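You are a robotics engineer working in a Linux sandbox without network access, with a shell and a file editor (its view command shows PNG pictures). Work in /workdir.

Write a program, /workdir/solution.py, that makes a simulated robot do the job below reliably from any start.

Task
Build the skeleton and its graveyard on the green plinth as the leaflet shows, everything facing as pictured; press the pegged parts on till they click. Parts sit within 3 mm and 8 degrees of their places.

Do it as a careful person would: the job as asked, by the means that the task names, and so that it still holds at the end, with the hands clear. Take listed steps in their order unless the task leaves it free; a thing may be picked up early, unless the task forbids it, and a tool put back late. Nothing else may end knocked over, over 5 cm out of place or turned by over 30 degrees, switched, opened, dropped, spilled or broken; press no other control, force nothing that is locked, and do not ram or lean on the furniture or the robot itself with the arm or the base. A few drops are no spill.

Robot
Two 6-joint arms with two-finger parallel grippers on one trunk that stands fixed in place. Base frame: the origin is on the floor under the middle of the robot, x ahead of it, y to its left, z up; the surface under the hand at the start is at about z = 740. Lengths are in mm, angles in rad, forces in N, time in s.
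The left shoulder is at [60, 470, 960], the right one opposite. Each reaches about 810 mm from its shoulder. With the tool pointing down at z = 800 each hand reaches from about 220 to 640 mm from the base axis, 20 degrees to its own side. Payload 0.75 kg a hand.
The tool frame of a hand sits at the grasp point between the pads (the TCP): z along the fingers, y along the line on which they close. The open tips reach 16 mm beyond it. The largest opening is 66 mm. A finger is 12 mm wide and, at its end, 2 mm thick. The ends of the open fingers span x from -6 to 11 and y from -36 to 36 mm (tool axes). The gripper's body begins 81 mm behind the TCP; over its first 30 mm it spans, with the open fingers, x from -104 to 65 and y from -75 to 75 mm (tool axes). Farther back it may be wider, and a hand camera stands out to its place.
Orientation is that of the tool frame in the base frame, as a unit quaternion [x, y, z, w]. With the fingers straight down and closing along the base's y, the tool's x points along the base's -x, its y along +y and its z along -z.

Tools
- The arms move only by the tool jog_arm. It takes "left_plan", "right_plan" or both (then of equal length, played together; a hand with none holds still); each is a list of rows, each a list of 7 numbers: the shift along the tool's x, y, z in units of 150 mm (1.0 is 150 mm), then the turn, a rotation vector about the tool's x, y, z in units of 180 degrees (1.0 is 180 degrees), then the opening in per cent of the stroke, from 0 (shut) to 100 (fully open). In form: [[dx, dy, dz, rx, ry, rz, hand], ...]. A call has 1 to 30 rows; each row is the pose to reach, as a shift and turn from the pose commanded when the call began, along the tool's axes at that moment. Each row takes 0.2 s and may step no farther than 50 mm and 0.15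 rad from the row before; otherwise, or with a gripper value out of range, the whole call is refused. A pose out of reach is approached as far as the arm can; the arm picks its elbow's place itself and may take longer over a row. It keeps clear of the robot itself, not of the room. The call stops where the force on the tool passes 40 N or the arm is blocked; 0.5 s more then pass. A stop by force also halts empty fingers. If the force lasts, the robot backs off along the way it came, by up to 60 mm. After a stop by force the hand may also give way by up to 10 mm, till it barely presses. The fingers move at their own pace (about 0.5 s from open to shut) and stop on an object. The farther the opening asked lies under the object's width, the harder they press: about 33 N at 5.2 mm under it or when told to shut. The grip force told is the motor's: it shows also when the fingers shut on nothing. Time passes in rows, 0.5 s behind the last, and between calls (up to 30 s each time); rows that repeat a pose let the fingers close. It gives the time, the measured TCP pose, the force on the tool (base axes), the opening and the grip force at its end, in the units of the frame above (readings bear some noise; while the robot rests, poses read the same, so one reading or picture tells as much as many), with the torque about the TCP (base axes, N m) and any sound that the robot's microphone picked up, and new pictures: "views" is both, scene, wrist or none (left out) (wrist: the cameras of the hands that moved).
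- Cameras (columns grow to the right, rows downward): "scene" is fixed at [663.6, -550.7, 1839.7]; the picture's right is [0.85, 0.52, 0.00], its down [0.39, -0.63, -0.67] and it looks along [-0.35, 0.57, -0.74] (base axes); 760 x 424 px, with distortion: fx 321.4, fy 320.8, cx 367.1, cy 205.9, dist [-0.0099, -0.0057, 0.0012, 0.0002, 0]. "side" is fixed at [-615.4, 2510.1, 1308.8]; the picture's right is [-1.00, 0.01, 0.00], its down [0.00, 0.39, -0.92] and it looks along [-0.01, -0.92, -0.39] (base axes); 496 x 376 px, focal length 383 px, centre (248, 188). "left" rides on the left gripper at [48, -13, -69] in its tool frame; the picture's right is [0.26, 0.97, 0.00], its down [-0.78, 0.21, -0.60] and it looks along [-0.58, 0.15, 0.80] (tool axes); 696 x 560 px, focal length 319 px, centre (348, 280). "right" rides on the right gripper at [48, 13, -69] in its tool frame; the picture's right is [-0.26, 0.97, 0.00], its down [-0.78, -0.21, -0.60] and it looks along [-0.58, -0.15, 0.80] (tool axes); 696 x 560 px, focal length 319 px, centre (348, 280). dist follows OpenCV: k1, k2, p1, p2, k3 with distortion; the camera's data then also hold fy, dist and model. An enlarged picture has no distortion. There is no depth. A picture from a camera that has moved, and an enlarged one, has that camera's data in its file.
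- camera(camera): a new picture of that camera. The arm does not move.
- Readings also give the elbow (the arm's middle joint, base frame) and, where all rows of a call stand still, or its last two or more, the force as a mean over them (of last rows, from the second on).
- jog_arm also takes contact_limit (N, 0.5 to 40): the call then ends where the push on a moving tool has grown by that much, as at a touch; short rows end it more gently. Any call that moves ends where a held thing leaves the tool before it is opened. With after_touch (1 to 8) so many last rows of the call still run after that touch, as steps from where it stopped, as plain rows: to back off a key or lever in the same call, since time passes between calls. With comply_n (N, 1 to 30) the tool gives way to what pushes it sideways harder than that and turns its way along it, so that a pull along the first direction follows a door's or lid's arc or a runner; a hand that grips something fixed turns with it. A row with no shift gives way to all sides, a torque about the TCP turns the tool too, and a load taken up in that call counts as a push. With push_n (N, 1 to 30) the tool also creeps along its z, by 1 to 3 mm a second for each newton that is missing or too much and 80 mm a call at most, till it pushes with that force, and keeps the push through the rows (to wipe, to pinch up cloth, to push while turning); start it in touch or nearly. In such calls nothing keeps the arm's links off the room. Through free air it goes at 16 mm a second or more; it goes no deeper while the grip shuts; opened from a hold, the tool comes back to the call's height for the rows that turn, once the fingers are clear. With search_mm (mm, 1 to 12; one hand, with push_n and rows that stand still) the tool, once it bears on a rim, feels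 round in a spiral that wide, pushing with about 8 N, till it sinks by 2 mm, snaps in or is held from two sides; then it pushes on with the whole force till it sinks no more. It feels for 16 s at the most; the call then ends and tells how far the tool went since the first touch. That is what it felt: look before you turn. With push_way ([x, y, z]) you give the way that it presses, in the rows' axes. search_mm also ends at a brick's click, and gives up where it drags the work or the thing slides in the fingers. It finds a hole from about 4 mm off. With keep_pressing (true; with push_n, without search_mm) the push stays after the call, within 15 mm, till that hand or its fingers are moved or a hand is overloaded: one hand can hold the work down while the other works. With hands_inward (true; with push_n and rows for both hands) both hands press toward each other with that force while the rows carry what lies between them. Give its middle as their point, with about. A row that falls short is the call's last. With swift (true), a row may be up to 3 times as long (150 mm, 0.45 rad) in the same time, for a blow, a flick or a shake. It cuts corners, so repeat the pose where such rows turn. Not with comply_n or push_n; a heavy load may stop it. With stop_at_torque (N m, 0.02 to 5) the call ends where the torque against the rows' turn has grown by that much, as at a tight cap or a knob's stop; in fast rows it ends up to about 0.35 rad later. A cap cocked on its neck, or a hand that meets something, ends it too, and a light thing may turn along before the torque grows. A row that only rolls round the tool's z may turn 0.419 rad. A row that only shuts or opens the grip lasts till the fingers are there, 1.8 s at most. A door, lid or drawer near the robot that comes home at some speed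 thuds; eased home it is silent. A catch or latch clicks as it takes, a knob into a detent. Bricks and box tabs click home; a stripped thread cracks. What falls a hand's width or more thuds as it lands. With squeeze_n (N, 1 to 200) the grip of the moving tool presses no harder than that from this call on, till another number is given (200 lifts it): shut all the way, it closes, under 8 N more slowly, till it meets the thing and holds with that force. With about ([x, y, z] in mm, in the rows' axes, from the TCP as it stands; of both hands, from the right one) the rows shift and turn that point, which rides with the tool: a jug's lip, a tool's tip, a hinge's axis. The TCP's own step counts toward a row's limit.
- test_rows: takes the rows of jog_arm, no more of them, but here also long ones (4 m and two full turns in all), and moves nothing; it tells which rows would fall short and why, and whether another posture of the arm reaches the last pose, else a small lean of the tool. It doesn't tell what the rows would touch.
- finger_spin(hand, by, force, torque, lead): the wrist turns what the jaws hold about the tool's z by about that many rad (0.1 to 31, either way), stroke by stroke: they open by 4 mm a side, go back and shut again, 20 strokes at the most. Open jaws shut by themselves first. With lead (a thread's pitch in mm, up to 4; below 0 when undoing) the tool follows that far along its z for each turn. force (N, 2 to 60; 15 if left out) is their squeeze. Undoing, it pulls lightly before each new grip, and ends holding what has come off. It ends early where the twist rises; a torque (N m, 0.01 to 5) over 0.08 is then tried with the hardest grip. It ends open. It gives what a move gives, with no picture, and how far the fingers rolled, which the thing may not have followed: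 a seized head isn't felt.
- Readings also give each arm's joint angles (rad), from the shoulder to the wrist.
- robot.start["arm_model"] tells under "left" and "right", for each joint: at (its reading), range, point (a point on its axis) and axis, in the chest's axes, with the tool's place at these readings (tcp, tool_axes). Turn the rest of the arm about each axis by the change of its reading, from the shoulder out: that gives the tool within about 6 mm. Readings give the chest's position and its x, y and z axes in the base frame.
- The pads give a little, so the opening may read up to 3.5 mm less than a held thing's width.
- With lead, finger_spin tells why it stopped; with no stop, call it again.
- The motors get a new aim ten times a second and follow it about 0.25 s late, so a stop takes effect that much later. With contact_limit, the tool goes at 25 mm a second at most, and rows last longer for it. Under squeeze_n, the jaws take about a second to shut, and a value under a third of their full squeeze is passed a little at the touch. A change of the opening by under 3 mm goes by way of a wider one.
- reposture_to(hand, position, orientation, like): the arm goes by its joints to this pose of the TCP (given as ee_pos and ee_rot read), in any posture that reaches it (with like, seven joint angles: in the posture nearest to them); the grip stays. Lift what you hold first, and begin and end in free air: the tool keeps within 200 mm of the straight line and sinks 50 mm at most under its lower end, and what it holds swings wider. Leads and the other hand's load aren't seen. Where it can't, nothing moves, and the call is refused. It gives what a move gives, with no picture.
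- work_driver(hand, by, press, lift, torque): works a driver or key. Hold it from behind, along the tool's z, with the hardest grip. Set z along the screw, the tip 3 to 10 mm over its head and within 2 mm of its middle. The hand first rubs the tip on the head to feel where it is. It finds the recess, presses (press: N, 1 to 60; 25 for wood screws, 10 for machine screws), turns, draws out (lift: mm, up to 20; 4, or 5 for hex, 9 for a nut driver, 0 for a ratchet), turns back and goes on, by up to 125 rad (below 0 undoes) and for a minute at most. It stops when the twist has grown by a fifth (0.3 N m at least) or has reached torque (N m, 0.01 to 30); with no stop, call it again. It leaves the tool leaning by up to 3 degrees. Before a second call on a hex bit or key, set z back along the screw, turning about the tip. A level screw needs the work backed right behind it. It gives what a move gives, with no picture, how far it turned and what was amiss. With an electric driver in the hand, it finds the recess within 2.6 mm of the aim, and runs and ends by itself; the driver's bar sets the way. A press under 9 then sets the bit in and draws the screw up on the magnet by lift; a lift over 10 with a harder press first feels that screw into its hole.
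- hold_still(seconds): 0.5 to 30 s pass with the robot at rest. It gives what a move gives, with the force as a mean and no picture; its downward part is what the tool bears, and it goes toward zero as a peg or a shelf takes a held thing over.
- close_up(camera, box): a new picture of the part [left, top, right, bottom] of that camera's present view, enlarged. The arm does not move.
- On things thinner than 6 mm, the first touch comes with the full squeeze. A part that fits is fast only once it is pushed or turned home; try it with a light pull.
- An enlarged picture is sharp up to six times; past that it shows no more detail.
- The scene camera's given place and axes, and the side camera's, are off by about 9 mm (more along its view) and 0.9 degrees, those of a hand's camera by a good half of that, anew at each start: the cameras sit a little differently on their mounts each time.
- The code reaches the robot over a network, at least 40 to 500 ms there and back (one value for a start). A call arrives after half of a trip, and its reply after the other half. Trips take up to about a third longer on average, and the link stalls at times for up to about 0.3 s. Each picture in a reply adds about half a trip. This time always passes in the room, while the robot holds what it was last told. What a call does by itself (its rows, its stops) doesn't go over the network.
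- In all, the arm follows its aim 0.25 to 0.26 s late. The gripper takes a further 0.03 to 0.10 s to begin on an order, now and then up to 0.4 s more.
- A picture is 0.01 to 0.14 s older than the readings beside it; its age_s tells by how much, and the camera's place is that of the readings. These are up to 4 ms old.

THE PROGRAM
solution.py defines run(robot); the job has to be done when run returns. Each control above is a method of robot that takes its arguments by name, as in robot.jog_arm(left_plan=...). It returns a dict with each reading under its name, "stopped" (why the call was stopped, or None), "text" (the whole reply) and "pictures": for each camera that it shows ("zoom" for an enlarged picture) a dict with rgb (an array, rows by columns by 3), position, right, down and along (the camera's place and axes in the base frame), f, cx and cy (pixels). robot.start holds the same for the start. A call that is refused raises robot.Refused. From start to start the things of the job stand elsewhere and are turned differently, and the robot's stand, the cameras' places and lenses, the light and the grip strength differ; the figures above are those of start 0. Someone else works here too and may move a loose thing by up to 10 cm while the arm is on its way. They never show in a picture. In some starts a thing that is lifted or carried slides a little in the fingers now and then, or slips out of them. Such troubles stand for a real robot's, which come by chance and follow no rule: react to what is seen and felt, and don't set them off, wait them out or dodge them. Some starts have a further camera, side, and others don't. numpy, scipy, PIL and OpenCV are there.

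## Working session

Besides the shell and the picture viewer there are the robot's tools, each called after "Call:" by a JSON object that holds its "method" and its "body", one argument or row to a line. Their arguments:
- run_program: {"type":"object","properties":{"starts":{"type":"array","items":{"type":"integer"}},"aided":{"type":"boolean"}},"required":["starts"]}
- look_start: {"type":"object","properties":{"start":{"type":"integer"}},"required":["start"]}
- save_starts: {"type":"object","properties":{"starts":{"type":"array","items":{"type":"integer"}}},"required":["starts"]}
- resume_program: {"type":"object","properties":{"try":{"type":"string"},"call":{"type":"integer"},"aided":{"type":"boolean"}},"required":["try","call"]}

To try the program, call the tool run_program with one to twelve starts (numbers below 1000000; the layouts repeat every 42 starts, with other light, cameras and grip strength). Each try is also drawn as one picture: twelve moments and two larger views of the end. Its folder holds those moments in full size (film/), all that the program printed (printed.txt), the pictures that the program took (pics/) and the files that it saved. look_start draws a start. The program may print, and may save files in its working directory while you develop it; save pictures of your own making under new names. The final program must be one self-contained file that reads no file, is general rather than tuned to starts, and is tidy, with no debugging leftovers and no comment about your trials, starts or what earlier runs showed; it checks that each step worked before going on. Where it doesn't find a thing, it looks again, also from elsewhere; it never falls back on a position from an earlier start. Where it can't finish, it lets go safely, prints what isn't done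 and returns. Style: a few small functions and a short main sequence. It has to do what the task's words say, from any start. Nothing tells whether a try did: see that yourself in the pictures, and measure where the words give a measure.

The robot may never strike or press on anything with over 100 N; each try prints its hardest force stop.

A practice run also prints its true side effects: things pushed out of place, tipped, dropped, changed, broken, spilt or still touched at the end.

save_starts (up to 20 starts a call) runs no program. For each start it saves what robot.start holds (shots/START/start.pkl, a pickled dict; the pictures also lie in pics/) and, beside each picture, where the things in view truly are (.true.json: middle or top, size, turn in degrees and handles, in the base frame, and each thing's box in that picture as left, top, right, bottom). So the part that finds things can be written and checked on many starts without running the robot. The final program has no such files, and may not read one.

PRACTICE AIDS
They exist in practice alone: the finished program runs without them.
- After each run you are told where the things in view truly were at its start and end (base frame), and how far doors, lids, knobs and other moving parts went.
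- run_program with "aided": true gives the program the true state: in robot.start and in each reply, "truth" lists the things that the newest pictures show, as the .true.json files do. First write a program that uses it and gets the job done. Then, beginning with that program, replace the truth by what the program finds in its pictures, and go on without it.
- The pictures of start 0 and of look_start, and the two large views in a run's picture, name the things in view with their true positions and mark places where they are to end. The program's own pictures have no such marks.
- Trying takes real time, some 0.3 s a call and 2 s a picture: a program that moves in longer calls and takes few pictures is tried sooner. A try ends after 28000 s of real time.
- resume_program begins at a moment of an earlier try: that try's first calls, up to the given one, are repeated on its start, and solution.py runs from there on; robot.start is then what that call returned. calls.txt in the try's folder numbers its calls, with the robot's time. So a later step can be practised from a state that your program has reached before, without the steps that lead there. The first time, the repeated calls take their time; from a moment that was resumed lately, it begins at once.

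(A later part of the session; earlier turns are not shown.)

```bash
cd /workdir; sed -n 1,420p solution.py
```

```text
"""Builds the skeleton and its graveyard on the green plinth.

The hands' cameras find each thing by fitting the edges of its shape to their pictures. The arms first learn their own errors by
looking at the plinth from many postures. Then, part by part, one hand brings the part over its seat while the other hand's camera
watches from the side, and works it in with a few newtons. What slips, is moved or will not go in is looked for and tried again.
Lengths are in mm and angles in rad.
"""
from collections import namedtuple
from contextlib import suppress
from copy import copy
from functools import cached_property
from heapq import heappop, heappush
from itertools import chain, count, islice, product
from operator import itemgetter

import cv2
import numpy as np
from numpy import radians as rad
from numpy.linalg import inv, norm
from scipy.spatial import ConvexHull
from scipy.spatial.distance import cdist
from scipy.spatial.transform import Rotation

TABLE = 740.0
X, Y, Z = np.eye(3)
FIRST = itemgetter(0)


class Trouble(Exception):
    """A step did not go as planned."""


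class Lost(Trouble):
    """A thing is not where it was thought to be."""


class Missing(Exception):
    """A thing is nowhere to be seen."""


# ---------------------------------------------------------------- poses (4 x 4 matrices)

def pose(shift=(0, 0, 0), turn=(0, 0, 0)):
    T = np.eye(4)
    T[:3, :3] = cv2.Rodrigues(np.array(turn, float))[0]
    T[:3, 3] = shift
    return T


def flat(x, y, z, yaw=0.0):
    return pose((x, y, z), Z * yaw)


def twist(T):
    return np.r_[T[:3, 3], Rotation.from_matrix(T[:3, :3]).as_rotvec()]


def apart(A, B, lever):
    """How far two poses are apart, a turn counting as on that lever."""
    return norm(twist(inv(A) @ B) * np.repeat([1, lever], 3))


def nudged(T, step):
    return T @ pose(step[:3], step[3:6])


def apply(T, points):
    return np.asarray(points) @ T[:3, :3].T + T[:3, 3]


def unit(v):
    return v / norm(v, axis=-1, keepdims=True)


def heading(T):
    return np.arctan2(T[1, 0] - T[0, 1], T[0, 0] + T[1, 1])


def level(T):
    return flat(*T[:2, 3], TABLE, heading(T))


def raised(T, height):
    return pose(Z * height) @ T


def upright(T):
    return T[2, 2] > 0.99


def swing(a, b):
    """The shortest turn from the direction a to the direction b."""
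    return pose(turn=unit(np.cross(a, b) + X * 1e-9) * np.arccos(np.clip(a @ b, -1, 1)))


DOWN = pose(turn=Y * np.pi)


# ---------------------------------------------------------------- shapes made of convex solids

def box(x, y, z0, z1, at=(0, 0)):
    corners = ((-1, -1), (1, -1), (1, 1), (-1, 1))
    return np.array([[at[0] + i * x / 2, at[1] + j * y / 2, z] for z in (z0, z1) for i, j in corners], float)


def ring(r, z, at=(0, 0), n=24):
    a = np.arange(n) * 2 * np.pi / n
    return np.c_[np.c_[np.cos(a), np.sin(a)] * r + at, np.full(n, z)]


def drum(r0, r1, z0, z1, at=(0, 0), n=24):
    return np.r_[ring(r0, z0, at, n), ring(r1, z1, at, n)]


def disc(radii, z, edge):
    """A round or oval disc with a rounded edge."""
    return np.concatenate([ring(np.array(radii) - edge * (1 - np.cos(a)), z + edge * np.sin(a), n=28)
                           for a in rad([-80, -40, 0, 40, 80])])


def peg(width, z0, z1, at=(0, 0)):
    return np.r_[box(width, width, z0, z1 - 1.4, at), box(width - 2.8, width - 2.8, z1, z1, at)]


def tab(x, y, depth):
    return np.r_[box(x, y, 1 - depth, 1), rim(x - 2, y - 2, -depth)]


def block(x, y, z0, z1, r):
    """A box with rounded upright edges."""
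    return np.concatenate([drum(r, r, z0, z1, corner[:2], 12) for corner in rim(x - 2 * r, y - 2 * r, 0)])


def ball(centre, radii, lean=0.0):
    n = int(np.clip(40 * np.max(radii) ** 0.7, 40, 320))
    k = np.arange(n) + 0.5
    z = 1 - 2 * k / n
    s = np.sqrt(1 - z * z)
    sphere = np.c_[s * np.cos(2.39996 * k), s * np.sin(2.39996 * k), z] * (1 + 2 / n)
    return apply(pose(centre, Y * rad(lean)), sphere * radii)


def rod(a, b, r, r1=None):
    return np.r_[ball(a, r), ball(b, r1 or r)]


def bone(*joints):
    """A piece of a flat-sided bone round the circles (x, z, radius)."""
    return np.concatenate([ball((x, 0, z), r) for x, z, r in joints]).clip([-99, -4, -99], [99, 4, 99])


def plate(half, thickness, at=(0, 0)):
    """A flat solid from the right half of its outline in x and z."""
    return np.array([[at[0] + s * x, at[1] + t * thickness / 2, z] for x, z in half for s in (-1, 1) for t in (-1, 1)])


def spun(solid, count):
    return [apply(pose(turn=Z * 2 * np.pi * k / count), solid) for k in range(count)]


def mirrored(*solids):
    return [V * [s, 1, 1] for V in solids for s in (1, -1)]


def rim(x, y, z, at=(0, 0)):
    return box(x, y, z, z, at)[:4]


class Shape:
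    """Convex solids, and the rims of holes in their tops, with points sampled along all edges."""

    def __init__(self, solids, rims=(), step=1.5):
        self.solids, self.rims, self.planes, edges = solids, rims, [], []
        self.corners = np.concatenate([*solids, *rims])
        first = 0
        for k, V in enumerate(solids):
            hull = ConvexHull(V)
            faces = hull.equations
            self.planes.append(faces[np.unique(faces.round(5), axis=0, return_index=True)[1]])
            for f, (ends, beside) in enumerate(zip(hull.simplices + first, hull.neighbors)):
                edges += [[ends[i - 1], ends[i - 2], k, *faces[f, :3], *faces[g, :3]] for i, g in enumerate(beside)
                          if g > f and faces[f, :3] @ faces[g, :3] < 0.99999]
            first += len(V)
        for loop in rims:
            out = unit(np.cross(loop, np.roll(loop, -1, axis=0)).sum(0))
            edges += [[first + i, first + (i + 1) % len(loop), -1, *out, *out] for i in range(len(loop))]
            first += len(loop)
        edges = np.array(edges)
        start, end = self.corners[edges[:, :2].astype(int).T]
        length = norm(end - start, axis=1)
        count = np.ceil(length / step).astype(int)
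        i = np.repeat(np.arange(len(count)), count)
        along = np.concatenate([(np.arange(n) + 0.5) / n for n in count])[:, None]
        self.points, self.tangents = start[i] + along * (end - start)[i], unit(end - start)[i]
        self.lengths, self.owner, self.sides = (length / count)[i], edges[i, 2], edges[i, 3:].reshape(-1, 2, 3)
        self.sharp = (self.sides.prod(1).sum(1) < 0.72) | (self.owner < 0)
        self.some = self.points[np.searchsorted(np.cumsum(self.lengths), np.linspace(0, self.lengths.sum(), 250, endpoint=False))]
        self.low, self.high = self.corners.min(0), self.corners.max(0)
        self.middle, self.radius = (self.low + self.high) / 2, norm(self.high - self.low) / 2
        self.bounds = [((V.min(0) + V.max(0)) / 2, norm(np.ptp(V, axis=0)) / 2) for V in solids]

    def hides(self, points, eye, margin=-0.05, owner=-1):
        """Which of the points the shape hides from the eye."""
        hidden, rays = np.zeros(len(points), bool), eye - points
        ways = unit(rays)
        for k, (faces, (centre, radius)) in enumerate(zip(self.planes, self.bounds)):
            to = centre - points
            near = (to * to).sum(1) - (to * ways).sum(1) ** 2 < (radius + margin + 1) ** 2
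            i = np.flatnonzero(near & ~hidden & (owner != k))
            rate = rays[i] @ faces[:, :3].T + 1e-9
            t = (margin - points[i] @ faces[:, :3].T - faces[:, 3]) / rate
            hidden[i] = np.where(rate < 0, t, 0).max(1, initial=0) < np.where(rate > 0, t, 1).min(1, initial=1)
        return hidden

    def visible(self, eye):
        """The edge points that show from the eye, and how clearly: soft outlines before the shape itself are faint."""
        facing = np.einsum('nsk,nk->ns', self.sides, eye - self.points) > 0
        i = np.flatnonzero((facing[:, 0] != facing[:, 1]) | (facing[:, 0] & self.sharp))
        i = i[~self.hides(self.points[i], eye, owner=self.owner[i])]
        faint = ~self.sharp[i] & self.hides(self.points[i], 2 * self.points[i] - eye, owner=self.owner[i])
        return i, np.where(faint, 0.3, 1)

    def distance(self, points):
        """About how far the points lie outside the shape."""
        return np.min([(points @ faces[:, :3].T + faces[:, 3]).max(1) for faces in self.planes], axis=0)

    @cached_property
    def undersides(self):
        """The directions that can point down while the shape is at rest, the steadiest first."""
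        centre = np.average([V.mean(0) for V in self.solids], 0, [ConvexHull(V).volume for V in self.solids])
        faces = ConvexHull(self.corners).equations
        ways, heights = faces[:, :3], -faces[:, :3] @ centre - faces[:, 3]
        steady = ((centre + ways * heights[:, None]) @ ways.T + faces[:, 3]).max(1) < 0.15
        return ways[steady][np.argsort(heights[steady])]

    def laid(self, T, place):
        """The shape turned as at T, with its middle over the place and its lowest point at that height."""
        return pose(place - np.r_[apply(T, self.middle)[:2], apply(T, self.corners)[:, 2].min()]) @ T


class Thing:
    """A shape at a pose in the base frame."""

    def __init__(self, shape, T):
        self.shape, self.T = shape, T

    @property
    def middle(self):
        return apply(self.T, self.shape.middle)

    @property
    def corners(self):
        return apply(self.T, self.shape.corners)


def joined(things, T):
    """The things as one shape, in the frame T."""
    solids = [apply(inv(T) @ thing.T, V) for thing in things for V in thing.shape.solids]
    rims = [apply(inv(T) @ thing.T, V) for thing in things for V in thing.shape.rims]
    return Shape(solids, rims, step=2.5)


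def gap(points, things, limit=30.0):
    """How near the points come to any of the things, if nearer than the limit."""
    low, high, least = points.min(0), points.max(0), limit
    for thing in things:
        if norm(thing.middle - thing.middle.clip(low, high)) < thing.shape.radius + limit:
            local = apply(inv(thing.T), points)
            near = local[((local > thing.shape.low - limit) & (local < thing.shape.high + limit)).all(1)]
            least = thing.shape.distance(near).min(initial=least)
    return least


# ---------------------------------------------------------------- the kit

TOMB = 53.3
TAB = tab(23.4, 5.4, 9)
SHAPES = dict(
    plinth=Shape([np.r_[box(190, 114, 0, 13), box(174, 130, 0, 13)], box(71.4, 49, 13, 17.2, (0, 19)),
                  box(65.7, 44.9, 16, 43, (0, 19)), box(68.1, 46.1, 43, TOMB, (0, 19)),
                  peg(10, TOMB, 61.2, (0, 26)), peg(8, 13, 20.7, (-66, -6))],
                 [*mirrored(rim(24.2, 6.2, 13, (66, 42)), rim(24.2, 6.2, 13, (66, -52)), rim(6.2, 10.2, TOMB, (15, 5))),
                  ring(6.4, 13, (66, -6))], step=2.5),
    tray=Shape([box(132, 124, 0, 12)],
               [*[rim(6.3, 24.6, 12, at) for at in product((48, -7), (38, -38))], ring(6.4, 12, (-50, 0))], step=3),
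    rack=Shape([box(24, 143, 0, 40)], [rim(9.3 + np.sign(y), 6.4, 40, (-5, y)) for y in (-56.5, -18.8, 18.8, 56.5)], step=3),
    gravestone=Shape([plate([(19, 0), (19, 38.4), (16.1, 45.8), (7.7, 52)], 8), peg(5.3, 52, 58), TAB],
                     [apply(pose((0, -4, 33), X * np.pi / 2), ring(r, 0, (x, 0))) for r, x in (((6.4, 8.4), 0), (2, -3), (2, 3))]),
    cross=Shape([box(30, 8, 0, 6.4), box(10.7, 8, 6.4, 63), box(38, 8, 38.8, 49.3),
                 apply(pose((0, 0, 44), X * np.pi / 2), drum(12, 12, -2.5, 2.5)), TAB]),
    fence=Shape([box(48, 6, 0, 5), box(48, 6, 22, 26), TAB,
                 *[plate([(2, 5), (2, 31), (0.2, 36)], 6, (x, 0)) for x in range(-20, 21, 10)]]),
    candle=Shape([drum(6, 6, -9, 32.2), ball((0, 0, 38.4), (2.9, 2.9, 6.4))]),
    hat=Shape([drum(18.8, 18.8, 0, 2.3), drum(12.2, 13.4, 2.3, 26), drum(12.8, 12.8, 2.3, 8.2)]),
    leg=Shape([bone((0, 5.4, 5.5)), bone((2, 5.5, 4.4), (34, 9, 3.8)), bone((34.4, 9.4, 5.3)), bone((37.6, 4.5, 4.9)),
               bone((36.3, 4, 3.8), (40.4, -30, 3.3)), bone((40.5, -30.1, 4.3)), bone((41, -35.7, 4.4), (55.5, -36.8, 3.6)),
               tab(9.8, 5.7, 9.3)]),
    arm=Shape([bone((0, 5.9, 5.4)), bone((2, 5.8, 4.4), (11.9, 4.3, 4.3)), bone((13, 3.9, 5)), bone((12.9, 3, 3.8), (16.6, -30, 3.2)),
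               bone((16.3, -30, 4.4)), bone((16, -29.9, 3.6), (42, -21.4, 2.8)), bone((42.6, -21.1, 4.3)), tab(7.9, 5.7, 10.6),
               *[bone((43.5, -20.5, 1.5), (x, z, 1.5)) for x, z in ((46, -11.4), (52.8, -14.3), (54.7, -18.7), (53.8, -23.1))]]),
    backbone=Shape([*[ball((0, 0, 3.6 + k * 7.6), (9.8, 9.8, 4.1)).clip([-99, -99, 0], [99, 99, 29.5]) for k in range(4)],
                    peg(8.1, 29, 36), drum(6.9, 6.9, 1, 28)]),
    pelvis=Shape([block(20, 18.3, 0, 17, r=3), peg(8, 17, 24),
                  *mirrored(ball((18.4, 0, 16.4), (7.8, 4.9, 10.8)),
                            np.r_[ball((17.1, 0, 8.6), 3.6), ball((7.9, 0, 5.1), (4, 7.8, 4.8))])]),
    ribcage=Shape([drum(9.5, 9.5, 0, 44), peg(8.1, 44, 51), *mirrored(box(14.9, 14.9, 28.3, 41.7, (34, 0))),
                   *[rod((0, s * 11, 40.1), (u * 23.8, 0, 39.2), 3.1) for s in (1, -1) for u in (1, -1)],
                   *spun(rod((0, 12.8, 12.2), (0, 12, 38.3), 3.2), 2), disc((19.4, 14), 13.9, 2), disc((22.8, 16.3), 20.4, 2),
                   disc((23.4, 16.5), 28, 2), disc((20.6, 14.6), 33.1, 2)], mirrored(rim(6.7, 8.6, 41.7, (34, 0)))),
    skull=Shape([drum(9.4, 9.4, 0, 25), ball((0, 0.3, 40.5), (19.8, 24.5, 19.8)).clip(None, 59.4),
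                 np.r_[drum(4.6, 4.6, 59, 63.7, n=12), ring(3.3, 65, n=12)], drum(9.1, 9.1, 5, 13.6, (0, -17.2)),
                 ball((0, -13.4, 23.9), (12.9, 11.1, 11.3)),
                 *mirrored(rod((13.4, -18.5, 37), (2.1, -22.3, 35.6), 2.9), rod((14.3, -18.2, 23.5), (16.2, -2, 23.9), 3.8, 2.3),
                           rod((12.6, -4.9, 19.9), (12.1, -6.7, 6.7), 2.5), rod((12.1, -6.7, 6.7), (1.8, -21.3, 2.7), 2.5))]),
    raven=Shape([drum(8, 8, 0, 6.8), ball((-1.1, 0, 16.6), (13.3, 7.7, 6.9), 45), ball((-6.9, 0, 28.9), 5.5),
                 rod((-11.9, 0, 28.8), (-18.9, 0, 28.3), 2, 0.4), rod((6.2, 0, 12.2), (15.6, 0, 9.1), 4.2, 2.1)]),
    pumpkin=Shape([*spun(ball((7.3, 0, 11), (9.5, 9.4, 11.1)), 8), drum(2.3, 2, 22, 29),
                   *mirrored(plate([(3.2, 13.2), (0.1, 18.2)], 8, (5.4, -12.2))), plate([(9, 8.8), (5.4, 5.4)], 8, (0, -12.3))]))
PLINTH = SHAPES['plinth']

FORWARD = -np.pi / 2
STEPS = [  # the part, what it goes on, and its seat there
    ('fence', 'plinth', flat(-66, -52, 13)), ('fence', 'plinth', flat(66, -52, 13)), ('cross', 'plinth', flat(66, 42, 13)),
    ('gravestone', 'plinth', flat(-66, 42, 13)), ('candle', 'plinth', flat(66, -6, 13)), ('pumpkin', 'plinth', flat(-66, -6, 13)),
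    ('raven', 'gravestone', flat(0, 0, 52)), ('pelvis', 'plinth', flat(0, 26, TOMB)), ('leg', 'plinth', flat(-15, 5, TOMB, FORWARD)),
    ('leg', 'plinth', flat(15, 5, TOMB, FORWARD)), ('backbone', 'pelvis', flat(0, 0, 17)), ('ribcage', 'backbone', flat(0, 0, 29)),
    ('arm', 'ribcage', flat(-34, 0, 41.7, FORWARD)), ('arm', 'ribcage', flat(34, 0, 41.7, FORWARD)),
    ('skull', 'ribcage', flat(0, 0, 44)), ('hat', 'skull', flat(0, 0, 59.4))]
PACKED = dict(  # what stands in the tray and hangs on the rack
    tray=[('gravestone', flat(48, 38, 12, FORWARD)), ('cross', flat(48, -38, 12, FORWARD)), ('candle', flat(-50, 0, 12)),
          *[('fence', flat(-7, y, 12, FORWARD)) for y in (38, -38)]],
    rack=[*[('arm', flat(-5.5, y, 40.8, np.pi) @ pose(turn=Y * rad(4))) for y in (-56.5, -18.8)],
          *[('leg', flat(-5, y, 40, np.pi)) for y in (18.8, 56.5)]])
PEGGED = ('pumpkin', 'raven', 'pelvis', 'backbone', 'ribcage', 'skull', 'hat')  # these stand about loose, and click on
ALIKE = dict(fence=2, cross=2, candle=12, pelvis=2, backbone=4, ribcage=2, hat=12)  # turns that look the same
ENTRY = dict(fence=9, cross=9, gravestone=9, candle=9.5, pumpkin=7.5, raven=6, pelvis=8, leg=9.3, backbone=7, ribcage=7, arm=10.5,
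             skull=7, hat=6)  # how far a part slides into its seat


class Part(Thing):
    """A thing of the kit; while it sits on a base, it goes where that goes."""

    def __init__(self, name, place=None, base=None):
        self.name, self.shape, self.place, self.base = name, SHAPES[name], place, base
        self.seats = [(place, base)] if base else []  # where it has been or is to go, and may have slipped into

    def __repr__(self):
        return self.name

    @property
    def T(self):
        return self.base.T @ self.place if self.base else self.place

    @property
    def stack(self):
        """The part and all that bears it."""
        return [self, *self.base.stack] if self.base else [self]

    def put(self, place, base=None):
        self.place, self.base = place, base

    def alike(self, T):
        count = ALIKE.get(self.name, 1)
        return [T @ pose(turn=Z * 2 * np.pi * k / count) for k in range(count)]

    def turned(self, T):
        """The pose T turned about the upright, in steps that are fine enough for a search."""
        span = 2 * np.pi / (ALIKE.get(self.name, 1) if upright(T) else 1)
        count = int(np.ceil(span * np.clip(self.shape.radius / 4, 5, 12))) if span > 1 else 1
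        pivot = T[:3, 3] if upright(T) else apply(T, self.shape.middle)
        return [flat(*pivot, yaw) @ pose(-pivot) @ T for yaw in span * (np.arange(count) - count // 2) / count]

    def rests(self):
        """The attitudes in which the part may end after a fall."""
        downs, count = [], 8 if self.name == 'pumpkin' else ALIKE.get(self.name, 1)
        for down in self.shape.undersides:
            if all(twin @ other < 0.96 for other in downs for twin in spun(down, count)):
                downs.append(down)
        return [swing(down, -Z) for down in downs]


# ---------------------------------------------------------------- pictures

def camera_pose(picture):
    T = pose(picture['position'])
    T[:3, :3] = Rotation.from_matrix(np.c_[picture['right'], picture['down'], picture['along']]).as_matrix()
    return T


class View:
    """A picture, the camera's pose in the base frame, and the pixels that the fingers leave free."""

    def __init__(self, picture, camera):
        self.picture, self.rgb, self.camera = picture, picture['rgb'], camera
        self.f, self.centre = picture['f'], np.array([picture['cx'], picture['cy']]) - 0.5
        self.image = cv2.GaussianBlur(np.sqrt(self.rgb.astype('f') / 255 + 0.01), (0, 0), 0.7)
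        self.free = np.zeros(self.rgb.shape[:2], np.uint8)
        self.free[3:-3, 3:-3] = 1
        self.maps = {}

    @property
    def across(self):
        """The picture's two directions in the base frame."""
        return self.camera[:3, :2].T

    def project(self, points):
        """Pixels of points given in the camera's frame."""
        return self.centre + self.f * points[..., :2] / np.maximum(points[..., 2:], 1)

    def pixel(self, points):
        return self.project(apply(inv(self.camera), points))

    def ground(self, pixels, z):
        """Where the rays through the pixels meet the height z."""
        rays = np.c_[(np.reshape(pixels, (-1, 2)) - self.centre) / self.f, np.ones(np.size(pixels) // 2)]
        rays = rays @ self.camera[:3, :3].T
        return self.camera[:3, 3] + rays * (z - self.camera[2, 3]) / np.minimum(rays[:, 2:], -0.01)

    def at(self, table, pixels, *more):
        u, v = np.moveaxis(np.clip(np.rint(pixels), 0, np.array(self.free.shape[::-1]) - 1).astype(int), -1, 0)
```

```bash
cd /workdir; sed -n 420,860p solution.py
```

```text
        u, v = np.moveaxis(np.clip(np.rint(pixels), 0, np.array(self.free.shape[::-1]) - 1).astype(int), -1, 0)
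        return table[(v, u, *more)]

    def mask(self, solids, T, margin):
        """The pixels that the solids (at T in the camera's frame) cover."""
        mask = np.zeros_like(self.free)
        for V in solids:
            border = cv2.convexHull(np.int32(self.project(apply(T, V))))
            cv2.fillConvexPoly(mask, border, 1)
            cv2.polylines(mask, [border], True, 1, 2 * margin + 1)
        return mask > 0

    def covered(self, things, margin=0):
        return np.any([self.mask(t.shape.solids, inv(self.camera) @ t.T, margin) for t in things], axis=0)

    def edge_map(self, spread):
        """For 8 directions, how surely an edge of that direction lies within the spread of each pixel."""
        if spread not in self.maps:
            dx, dy = (cv2.Sobel(self.image, -1, i, 1 - i, scale=1 / 8) for i in (1, 0))
            xx, xy, yy = (dx * dx).sum(2), (dx * dy).sum(2), (dy * dy).sum(2)
            strength, angle, layers = (xx + yy) / (xx + yy + 0.015 ** 2), np.arctan2(2 * xy, xx - yy), []
            for k in range(8):
                layer = strength * np.maximum(np.cos(angle - k * np.pi / 4), 0) ** 2
                layer = cv2.GaussianBlur(cv2.dilate(layer, np.ones((spread, spread))), (0, 0), spread / 2)
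                layers.append(np.where(self.free, layer, 0.2))
            self.maps[spread] = np.dstack(layers)
        return self.maps[spread]

    def nearest_edges(self, pixels, normals, reach):
        """The likeliest edge along each normal: its distance and how clear it is."""
        steps, rows = np.arange(-reach - 2, reach + 3), np.arange(len(pixels))
        line = pixels[:, None] + normals[:, None] * steps[:, None]
        aside = (normals[:, ::-1] * [1, -1])[:, None]
        colours = sum(cv2.remap(self.image, (line + k * aside).astype('f'), None, cv2.INTER_LINEAR,
                                borderMode=cv2.BORDER_REPLICATE) for k in (-1.5, 0, 1.5))
        slope = norm(colours[:, 2:] - colours[:, :-2], axis=2) / 6
        mid = slope[:, 1:-1]
        peaks = (mid >= slope[:, :-2]) & (mid >= slope[:, 2:]) & (self.at(self.free, line[:, 2:-2]) > 0)
        j = (peaks * mid / (mid + 0.03) * np.exp(-(steps[2:-2] / reach) ** 2)).argmax(1)
        a, b, c = slope[rows, j], slope[rows, j + 1], slope[rows, j + 2]
        distance = steps[j + 2] + np.clip((a - c) / 2 / np.minimum(a - 2 * b + c, -1e-9), -0.5, 0.5)
        return distance, peaks[rows, j] * b * b / (b * b + 0.012 ** 2)


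class Fit:
    """A shape's pose in the base frame, the length of its edges in view (mm), and the share of them found (score)."""

    def __init__(self, T, score=0.0, length=0.0, information=None):
        self.T, self.score, self.length, self.information = T, score, length, information
        self.evidence = length * (score - 0.3) if length else -np.inf

    def convincing(self, ample):
        """Whether enough of the edges are found: the shorter than ample they are, the greater a share."""
        return self.length > 12 and self.score > np.interp(self.length, (ample / 3, ample), (0.52, 0.33))

    def noise(self, view, floor):
        """The covariance of the pose, with what the shape's own errors add, mostly along the line of sight."""
        ray = np.r_[apply(inv(self.T), view.camera[:3, 3]), 0, 0, 0]
        return inv(self.information + np.eye(6) * 1e-4) + np.diag([floor] * 3 + [0.008] * 3) ** 2 + np.outer(ray, ray) * 0.012 ** 2


def outline(view, shape, T, others):
    """The visible edge points of the shape at T: index, pixel, normal in the picture and length in pixels."""
    eye, seen = view.camera[:3, 3], inv(view.camera) @ T
    i, weight = shape.visible(apply(inv(T), eye))
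    way = unit(apply(T, shape.middle) - eye)
    for other in others:
        if norm(np.cross(other.middle - eye, way)) < other.shape.radius + shape.radius:
            shown = ~other.shape.hides(apply(inv(other.T) @ T, shape.points[i]), apply(inv(other.T), eye), 0.5)
            i, weight = i[shown], weight[shown]
    pixels = view.project(apply(seen, shape.points[i]))
    way = view.project(apply(seen, shape.points[i] + shape.tangents[i] * shape.lengths[i, None] / 10)) - pixels + 1e-9
    return i, pixels, unit(way)[:, ::-1] * [1, -1], weight * np.minimum(10 * norm(way, axis=1), 6)


def refine(view, shape, T, spread, others, reaches):
    """Moves the shape till its edges lie on those in the picture; spread says how far from T it is likely to be."""
    prior, hold = T, np.diag(np.array(spread, float) ** -2)
    for reach in reaches:
        i, pixels, normals, length = outline(view, shape, T, others)
        free = view.at(view.free, pixels) > 0
        if free.sum() < 8:
            return Fit(T)
        points, pixels, normals, length = shape.points[i[free]], pixels[free], normals[free], length[free]
        distance, clear = view.nearest_edges(pixels, normals, reach)
        edges = pixels + normals * distance[:, None]
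        for scale in np.maximum(0.6, reach * np.array([0.5, 0.3, 0.2, 0.15])):
            seen = inv(view.camera) @ T
            P = apply(seen, points)
            miss = ((edges - view.project(P)) * normals).sum(1)
            pull = view.f / P[:, 2:] * np.c_[normals, -(normals * P[:, :2]).sum(1) / P[:, 2]] @ seen[:3, :3]
            J = np.c_[pull, np.cross(points, pull)]
            weight = clear * length / 30 / (scale + miss ** 2 / scale) ** 2
            information = J.T @ (J * weight[:, None])
            step = np.linalg.solve(information + hold, J.T @ (weight * miss) - hold @ twist(inv(prior) @ T))
            T = nudged(T, step)
    fit = Fit(T, np.average(clear / (1 + miss ** 2), weights=length), length @ P[:, 2] / view.f, information)
    return fit


def grid(radius, step, axes=(X, Y)):
    line = np.arange(-round(radius / step), round(radius / step) + 1) * step
    return np.stack(np.meshgrid(*[line] * len(axes)), -1).reshape(-1, len(axes)) @ np.array(axes)


def search(view, shape, guesses, radius, spread, others=(), axes=(X, Y), keep=3, blur=5):
    """Tries each guessed pose at all shifts within the radius, refines the best few and ranks them."""
    edges, ranked = view.edge_map(blur), []
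    shifts = grid(radius, blur * norm(guesses[0][:3, 3] - view.camera[:3, 3]) / view.f, axes)
    for T in guesses:
        i, _, normals, length = outline(view, shape, T, others)
        if len(i):
            some = np.searchsorted(np.cumsum(length), np.linspace(0, length.sum(), 90, endpoint=False))
            way = np.rint(np.arctan2(normals[some, 1], normals[some, 0]) * 8 / np.pi).astype(int) % 8
            scores = view.at(edges, view.pixel(apply(T, shape.points[i[some]]) + shifts[:, None]), way).mean(1)
            for _ in range(-(-keep // len(guesses))):
                best = shifts[scores.argmax()]
                ranked.append(((scores.max() - 0.2) * length.sum(), pose(best) @ T))
                scores[norm(shifts - best, axis=1) < radius / 3] = 0
    ranked.sort(key=FIRST, reverse=True)
    fits = [refine(view, shape, T, spread, others, (3 * blur, 2 * blur, 4, 3, 3)) for _, T in ranked[:keep]]
    fits += [refine(view, shape, T, spread, others, (4, 3, 3)) for T in guesses if len(guesses) < 3]
    return sorted(fits, key=lambda fit: -fit.evidence) or [Fit(guesses[0])]


# ---------------------------------------------------------------- the arms

UPPER_ARM, FOREARM, HAND = 305.9, 300.0, 199.7
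SHOULDER = {'left': np.array([60, 470, 960.0]), 'right': np.array([60, -470, 960.0])}
FLANGE = pose(X * HAND, Y * np.pi / 2)
STIFFNESS = np.array([43, 265, 227, 10.4, 37.1, 10.4]) * 1000  # N mm / rad
DEAD_BAND = rad([0.29, 0.78, 0.5, 0.15, 0.12, 0.35])
SAG = rad([0, -1.15, -0.58, 0, 0.1, 0])
LEAST_MOVE = np.array([0.6, 1.2, 1.5, 2, 1, 3]) / 1000
OPEN = 66.0
PAD = np.array([3, 0, 9.0])


def joint_frames(side, q):
    steps = zip((SHOULDER[side], 0 * X, UPPER_ARM * X, FOREARM * X, 0 * X, 0 * X), (Z, Y, Y, X, Y, X), q)
    T, frames = np.eye(4), []
    for shift, axis, angle in steps:
        T = T @ pose(shift, axis * angle)
        frames.append((T[:3, 3], T[:3, :3] @ axis))
    return frames, T @ FLANGE


def forward(side, q):
    return joint_frames(side, q)[1]


def joints(side, T):
    """The joint angles for a tool pose, elbow up; beyond reach, those of the stretched arm."""
    d = T[:3, 3] - HAND * T[:3, 2] - SHOULDER[side]
    span, waist, rise = norm(d), np.arctan2(d[1], d[0]), np.arctan2(d[2], norm(d[:2]))
    up = rise + np.arccos(min(1, (span ** 2 + UPPER_ARM ** 2 - FOREARM ** 2) / (2 * span * UPPER_ARM)))
    fore = rise - np.arccos(min(1, (span ** 2 - UPPER_ARM ** 2 + FOREARM ** 2) / (2 * span * FOREARM)))
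    M = (pose(turn=Y * fore) @ pose(turn=-Z * waist) @ T @ inv(FLANGE))[:3, :3]
    return np.array([waist, -up, up - fore, np.arctan2(M[1, 0], -M[2, 0]), np.arccos(np.clip(M[0, 0], -1, 1)),
                     np.arctan2(M[0, 1], M[0, 2])])


def stride(side, a, b, shift, turn):
    """How many steps of that size the tool needs between two postures."""
    poses = [forward(side, a + (b - a) * s) for s in np.linspace(0, 1, 2 if abs(b - a).max() < 0.2 else 9)]
    steps = np.array([twist(inv(P) @ Q) for P, Q in zip(poses, poses[1:])])
    return len(steps) * max(norm(steps[:, :3], axis=1).max() / shift, norm(steps[:, 3:], axis=1).max() / turn)


def eased(steps):
    """Shares of a way of so many steps that start and end gently."""
    share = np.cumsum([0.5] + [1.0] * int(np.ceil(steps - 1)) + [0.5, 0.25, 0.1])
    return share / share[-1]


class Filter:
    """A Kalman filter whose state starts at zero."""

    def __init__(self, spread):
        self.x, self.P = np.zeros(len(spread)), np.diag(np.square(spread))

    def update(self, miss, noise, gate=40):
        """Corrects the state so that miss(state) gets small; refuses what does not fit the rest."""
        x = self.x
        for _ in range(3):
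            r = miss(x)
            H = np.array([(miss(x + 1e-5 * e) - r) / 1e-5 for e in np.eye(len(x))]).T
            r = r + H @ (self.x - x)
            S = H @ self.P @ H.T + noise
            gain = self.P @ H.T @ inv(S)
            x = self.x - gain @ r
        fits = r @ inv(S) @ r < gate
        if fits:
            self.x, self.P = x, self.P - gain @ S @ gain.T
        return fits


class Calibration(Filter):
    """The joints' errors, the cameras' mounts, and the place of the plinth that serves as a gauge."""

    first = {'left': 0, 'right': 20}

    def __init__(self):
        self.forget()

    def forget(self):
        arm = np.r_[rad([2, 2, 2, 3, 3, 3]), rad([1, 0.5, 0.5, 0.7, 0.7, 0.3]), rad([0.7, 0.5]), [7] * 3, [0.008] * 3]
        super().__init__(np.r_[arm, arm, 0, 0, 0])

    def errors(self, side, q, x=None):
        """True joint angles less those read: offsets, errors of scale, and sag."""
        e = (self.x if x is None else x)[self.first[side]:]
        middle = np.array([-0.8 * np.sign(SHOULDER[side][1]), -0.9, 1.2, 0, 1.3, 0])
        reach = np.cos(q[1]) + np.cos(q[1] + q[2]) - 1.5
        return e[:6] + e[6:12] * (q - middle) + np.r_[0, e[12:14] * reach, 0, 0, 0]

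    def mount(self, side, x=None):
        e = (self.x if x is None else x)[self.first[side] + 14:]
        return pose(e[:3], e[3:6])

    def camera(self, side, q, nominal, x=None):
        return forward(side, q + self.errors(side, q, x)) @ self.mount(side, x) @ nominal

    def plinth(self, x=None):
        e = (self.x if x is None else x)[40:]
        return flat(e[0], e[1], TABLE, e[2])

    def expect_plinth(self, T):
        self.x[40:], self.P[40:, 40:] = (T[0, 3], T[1, 3], heading(T)), np.diag([40, 40, 0.2]) ** 2


def finger_solids(width):
    blade = np.array([[x, y, z] for z, xs, ys in ((16, (-2.0, 7.9), (0, 1.1)), (-38, (-22.7, 17.8), (5.85, 27.6)))
                      for x in xs for y in ys])
    root = np.r_[blade[4:], [[-29, 8, -58], [-29, 31, -58]], ring(11, 7, (20, -54))[:, [0, 2, 1]],
                 ring(11, 31, (20, -54))[:, [0, 2, 1]]]
    return [(V + Y * width / 2) * [1, s, 1] for V in (blade, root) for s in (1, -1)]


BODY = [box(169, 156, -160, -81, (-19.5, 0)), box(46, 70, -81, -52, (52, 0)), box(70, 70, -235, -160)]
BODY_POINTS = np.r_[Shape(BODY, step=25).points, grid(72, 24) + [-19.5, 0, -81], [[52, 0, -52]]]
WAKE = Shape([box(169, 156, -230, -81, (-19.5, 0)), BODY[1]], step=500)
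FINGER_POINTS = Shape(finger_solids(0)[::2], step=5).points


def finger_points(width):
    finger = FINGER_POINTS + Y * width / 2
    return np.r_[finger, finger * [1, -1, 1]]


def hand_points(width):
    """Points all over the fingers and the body of the hand, in the tool's frame."""
    return np.r_[finger_points(width), BODY_POINTS]


def hand(T, width):
    return Thing(Shape(finger_solids(width) + BODY, step=50), T)


def links(side, T):
    """Points round the upper arm, and round the forearm, at this tool pose."""
    frames = joint_frames(side, joints(side, T))[0]
    return [(np.linspace(frames[k][0], frames[k + 1][0], 8)[:, None] + box(64, 64, -32, 32)).reshape(-1, 3) for k in (1, 2)]


def slack(side, T):
    """How far the nearest joint stays from its limit at this tool pose."""
    q = joints(side, T)
    return min(q[2] - 0.35, q[1] + 1.95, 2 * (-0.15 - q[1]), 1.6 - abs(q[3]), q[4] - 0.25, 2.2 - q[4], 3.05 - abs(q[5]))


class Arm:
    """One arm with its hand and camera. To the part that it holds it is the base."""
    stack = []

    def __init__(self, robot, side, table):
        self.robot, self.side, self.table, self.calibration = robot, side, table, table.calibration
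        self.outward = np.sign(SHOULDER[side][1])
        self.home = flat(330, 400 * self.outward, 1030) @ DOWN
        self.read(robot.start)
        self.command, self.bias, self.band, self.unsure = self.q + SAG, SAG, DEAD_BAND, True
        self.opening, self.clicked = OPEN, False
        self.held = self.grasp = self.origin = self.goal = None
        self.nominal = inv(forward(side, self.q)) @ camera_pose(robot.start['pictures'][side])
        self.blank = View(robot.start['pictures'][side], None)

    def read(self, reply):
        T = pose(reply[self.side + '_ee_pos'])
        T[:3, :3] = Rotation.from_quat(reply[self.side + '_ee_rot']).as_matrix()
        self.reply, self.q, self.width = reply, joints(self.side, T), reply[self.side + '_width']

    @property
    def tool(self):
        """Where the tool truly is."""
        return self.truly(self.q)

    T = tool

    @property
    def points(self):
        """The hand and what it holds, in the tool's frame."""
        points = hand_points(self.opening or self.width)
        return np.r_[points, apply(self.held.place, self.held.shape.some)] if self.held else points

    @property
    def emptied(self):
        """Whether the fingers have shut where there should be a part between them."""
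        return self.held and self.width < self.grasp.width / 2 - 1

    @property
    def other(self):
        return self.table.arms[self is self.table.arms[0]]

    def limb(self, T):
        """Points on the arm, the hand and its load at this tool pose."""
        return np.concatenate([apply(T, self.points), *links(self.side, T)])

    def body(self, T):
        """The arm and the hand at this tool pose, as things."""
        return [hand(T, (self.opening or self.width) + 4), Thing(Shape(links(self.side, T), step=200), np.eye(4))]

    def truly(self, q):
        return forward(self.side, q + self.calibration.errors(self.side, q))

    def aim(self, T):
        """The joint readings at which the tool truly is at T."""
        q = joints(self.side, T)
        return q - self.calibration.errors(self.side, q - self.calibration.errors(self.side, q))

    def rows(self, commands):
        back, steps = inv(forward(self.side, self.command)), [np.zeros(6)]
        for q in commands:
            step = twist(back @ forward(self.side, q))
            if norm(step[3:] - steps[-1][3:]) > np.pi:
                step[3:] -= 2 * np.pi * unit(step[3:])
            steps.append(step)
        return {self.side + '_plan': [[*(step / np.repeat([150, np.pi], 3)).tolist(), 100 * self.opening / OPEN]
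                                      for step in steps[1:]]}

    def allows(self, path):
        """Whether the robot would let the arm go through these joint readings."""
        some = np.linspace(0, len(path) - 1, min(len(path), 30)).round().astype(int)
        text = self.robot.test_rows(**self.rows([path[i] + SAG for i in some]))['text']
        return 'would fall short' not in text

    def play(self, commands):
        """Plays joint commands as rows."""
        commands = [a + (b - a) * s for a, b in zip([self.command] + commands, commands)
                    for s in np.linspace(0, 1, max(1, int(np.ceil(stride(self.side, a, b, 47, 0.14)))) + 1)[1:]]
        for k in range(0, len(commands), 30):
            self.read(self.robot.jog_arm(**self.rows(commands[k:k + 30])))
            self.command = commands[k:k + 30][-1]
            self.clicked |= 'snap' in self.reply['text']
            if self.reply['stopped'] or 'out of reach' in self.reply['text']:
                self.command, self.bias, self.unsure = self.q + (0 if self.reply['stopped'] else SAG), SAG, True
                raise Trouble(self.reply['stopped'] or 'the arm could not get there')
            if self.emptied:
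                raise Trouble(f'the {self.held.name} slipped out')

    def settle(self):
        """After a stop the commanded pose is not known; this sets it anew, in free air."""
        T = forward(self.side, self.q + SAG)
        self.read(self.robot.reposture_to(hand=self.side, position=T[:3, 3].tolist(),
                                          orientation=Rotation.from_matrix(T[:3, :3]).as_quat().tolist()))
        self.command, self.bias, self.unsure = joints(self.side, T), SAG, False

    def follow(self, path, free=True):
        """Goes through joint readings, leading each moving joint by its friction; in free air it learns the sag."""
        steps = np.diff([self.q, *path], axis=0)
        moving, lead, commands = abs(steps).sum(0) > LEAST_MOVE, np.zeros(6), []
        for q, step in zip(path, steps):
            lead = np.where(moving & (abs(step) > 1e-4), np.sign(step), lead)
            commands.append(q + self.bias + lead * self.band)
        self.play([np.where(moving, q, self.command) for q in commands + commands[-1:] * 2 + [path[-1] + self.bias]])
        if free:
            short = moving * (path[-1] - self.q)
            self.bias = (self.bias + 0.35 * short).clip(SAG - 0.025, SAG + 0.025)
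            self.band = (self.band + 0.2 * short * lead).clip(0.7 * DEAD_BAND, 1.3 * DEAD_BAND)
            if abs(path[-1] - self.q).max() > 0.05:
                raise Trouble('something held the arm back')

    def levers(self, point):
        """How a point in the hand moves with each joint."""
        return np.transpose([np.cross(axis, point - origin) for origin, axis in joint_frames(self.side, self.q)[0]])

    def nudge(self, point, shift, which, free=True):
        """Shifts a point in the hand a little by as few joints as will do, since each sticks and slips."""
        step = np.zeros(6)
        step[which] = np.linalg.solve(self.levers(point)[:len(which), which], shift[:len(which)])
        self.follow([self.q + step * s for s in eased(norm(shift) / 2.5)[:-1]] + [self.q + step], free)

    def ramp(self, command):
        self.play([self.command + (command - self.command) * s for s in (0.3, 0.55, 0.75, 0.9, 1, 1)])

    def push(self, point, force):
        """Leads the springy joints by as much as exerts that force at the point."""
        lead = force @ self.levers(point) / STIFFNESS
        self.ramp(self.q + self.bias + lead + self.band * np.tanh(2 * lead / self.band))

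    def line(self, start, end, pace):
        """Joint readings on the straight way between two tool poses."""
        turn = twist(inv(start) @ end)[3:]
        shift = end[:3, 3] - start[:3, 3]
        steps = eased(max(norm(shift) / pace, norm(turn) / min(0.1, pace / 100)))
        return [self.aim(pose(shift * s) @ start @ pose(turn=turn * s)) for s in steps]

    def move(self, T, within=None, pace=30.0, free=True):
        """Goes straight to T, and corrects till the pads are within so many mm."""
        self.follow(self.line(self.tool, T, pace), free)
        for _ in range(4):
            if within and norm(apply(self.tool, PAD) - apply(T, PAD)) > within:
                self.follow([self.aim(T)])

    def above(self, T, floor):
        """T raised till the hand and its load are above the floor, and drawn in as far as the reach asks."""
        T = raised(T, max(0, floor - apply(T, self.points)[:, 2].min()))
        while joints(self.side, T)[2] < 0.4:
            T = pose(2 * unit((SHOULDER[self.side] - T[:3, 3] + HAND * T[:3, 2]) * [1, 1, 0])) @ T
        return T

    def routes(self, T):
        """Joint readings that go up, across clear of all things, and down to T, clear of the other arm; the lowest first."""
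        start, things, other = self.tool, self.table.others(self.held) + self.table.leaflets, self.other.body(self.other.tool)
        berth = min(25, gap(self.limb(start), other) - 3, gap(self.limb(T), other) - 3)
        for floor in TABLE + np.arange(110, 350, 20):
            up, over = self.above(start, floor), self.above(T, floor)
            a, b = self.aim(up), self.aim(over)
            across = [a + (b - a) * s for s in eased(stride(self.side, a, b, 40, 0.12))]
            swept = np.concatenate([apply(self.truly(q), self.points) for q in across])
            if swept[:, 2].min() > TABLE + 95 and gap(swept, things, 16) > 15:
                rise, sink = (self.line(P, Q, 25) if abs(P - Q).max() > 0.1 else [] for P, Q in ((start, up), (over, T)))
                if gap(np.concatenate([self.limb(self.truly(q)) for q in rise + across + sink]), other) > max(5, berth):
                    yield rise + across + sink

    def way(self, T, margin=0):
        """A route to T that the robot allows, with a margin toward itself, if there is one."""
        end = self.aim(pose(-(X + Z) * margin) @ T)
        return next((route for route in islice(self.routes(T), 0, 5, 2) if self.allows(route + [end])), None)

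    def travel(self, T):
        if self.unsure:
```

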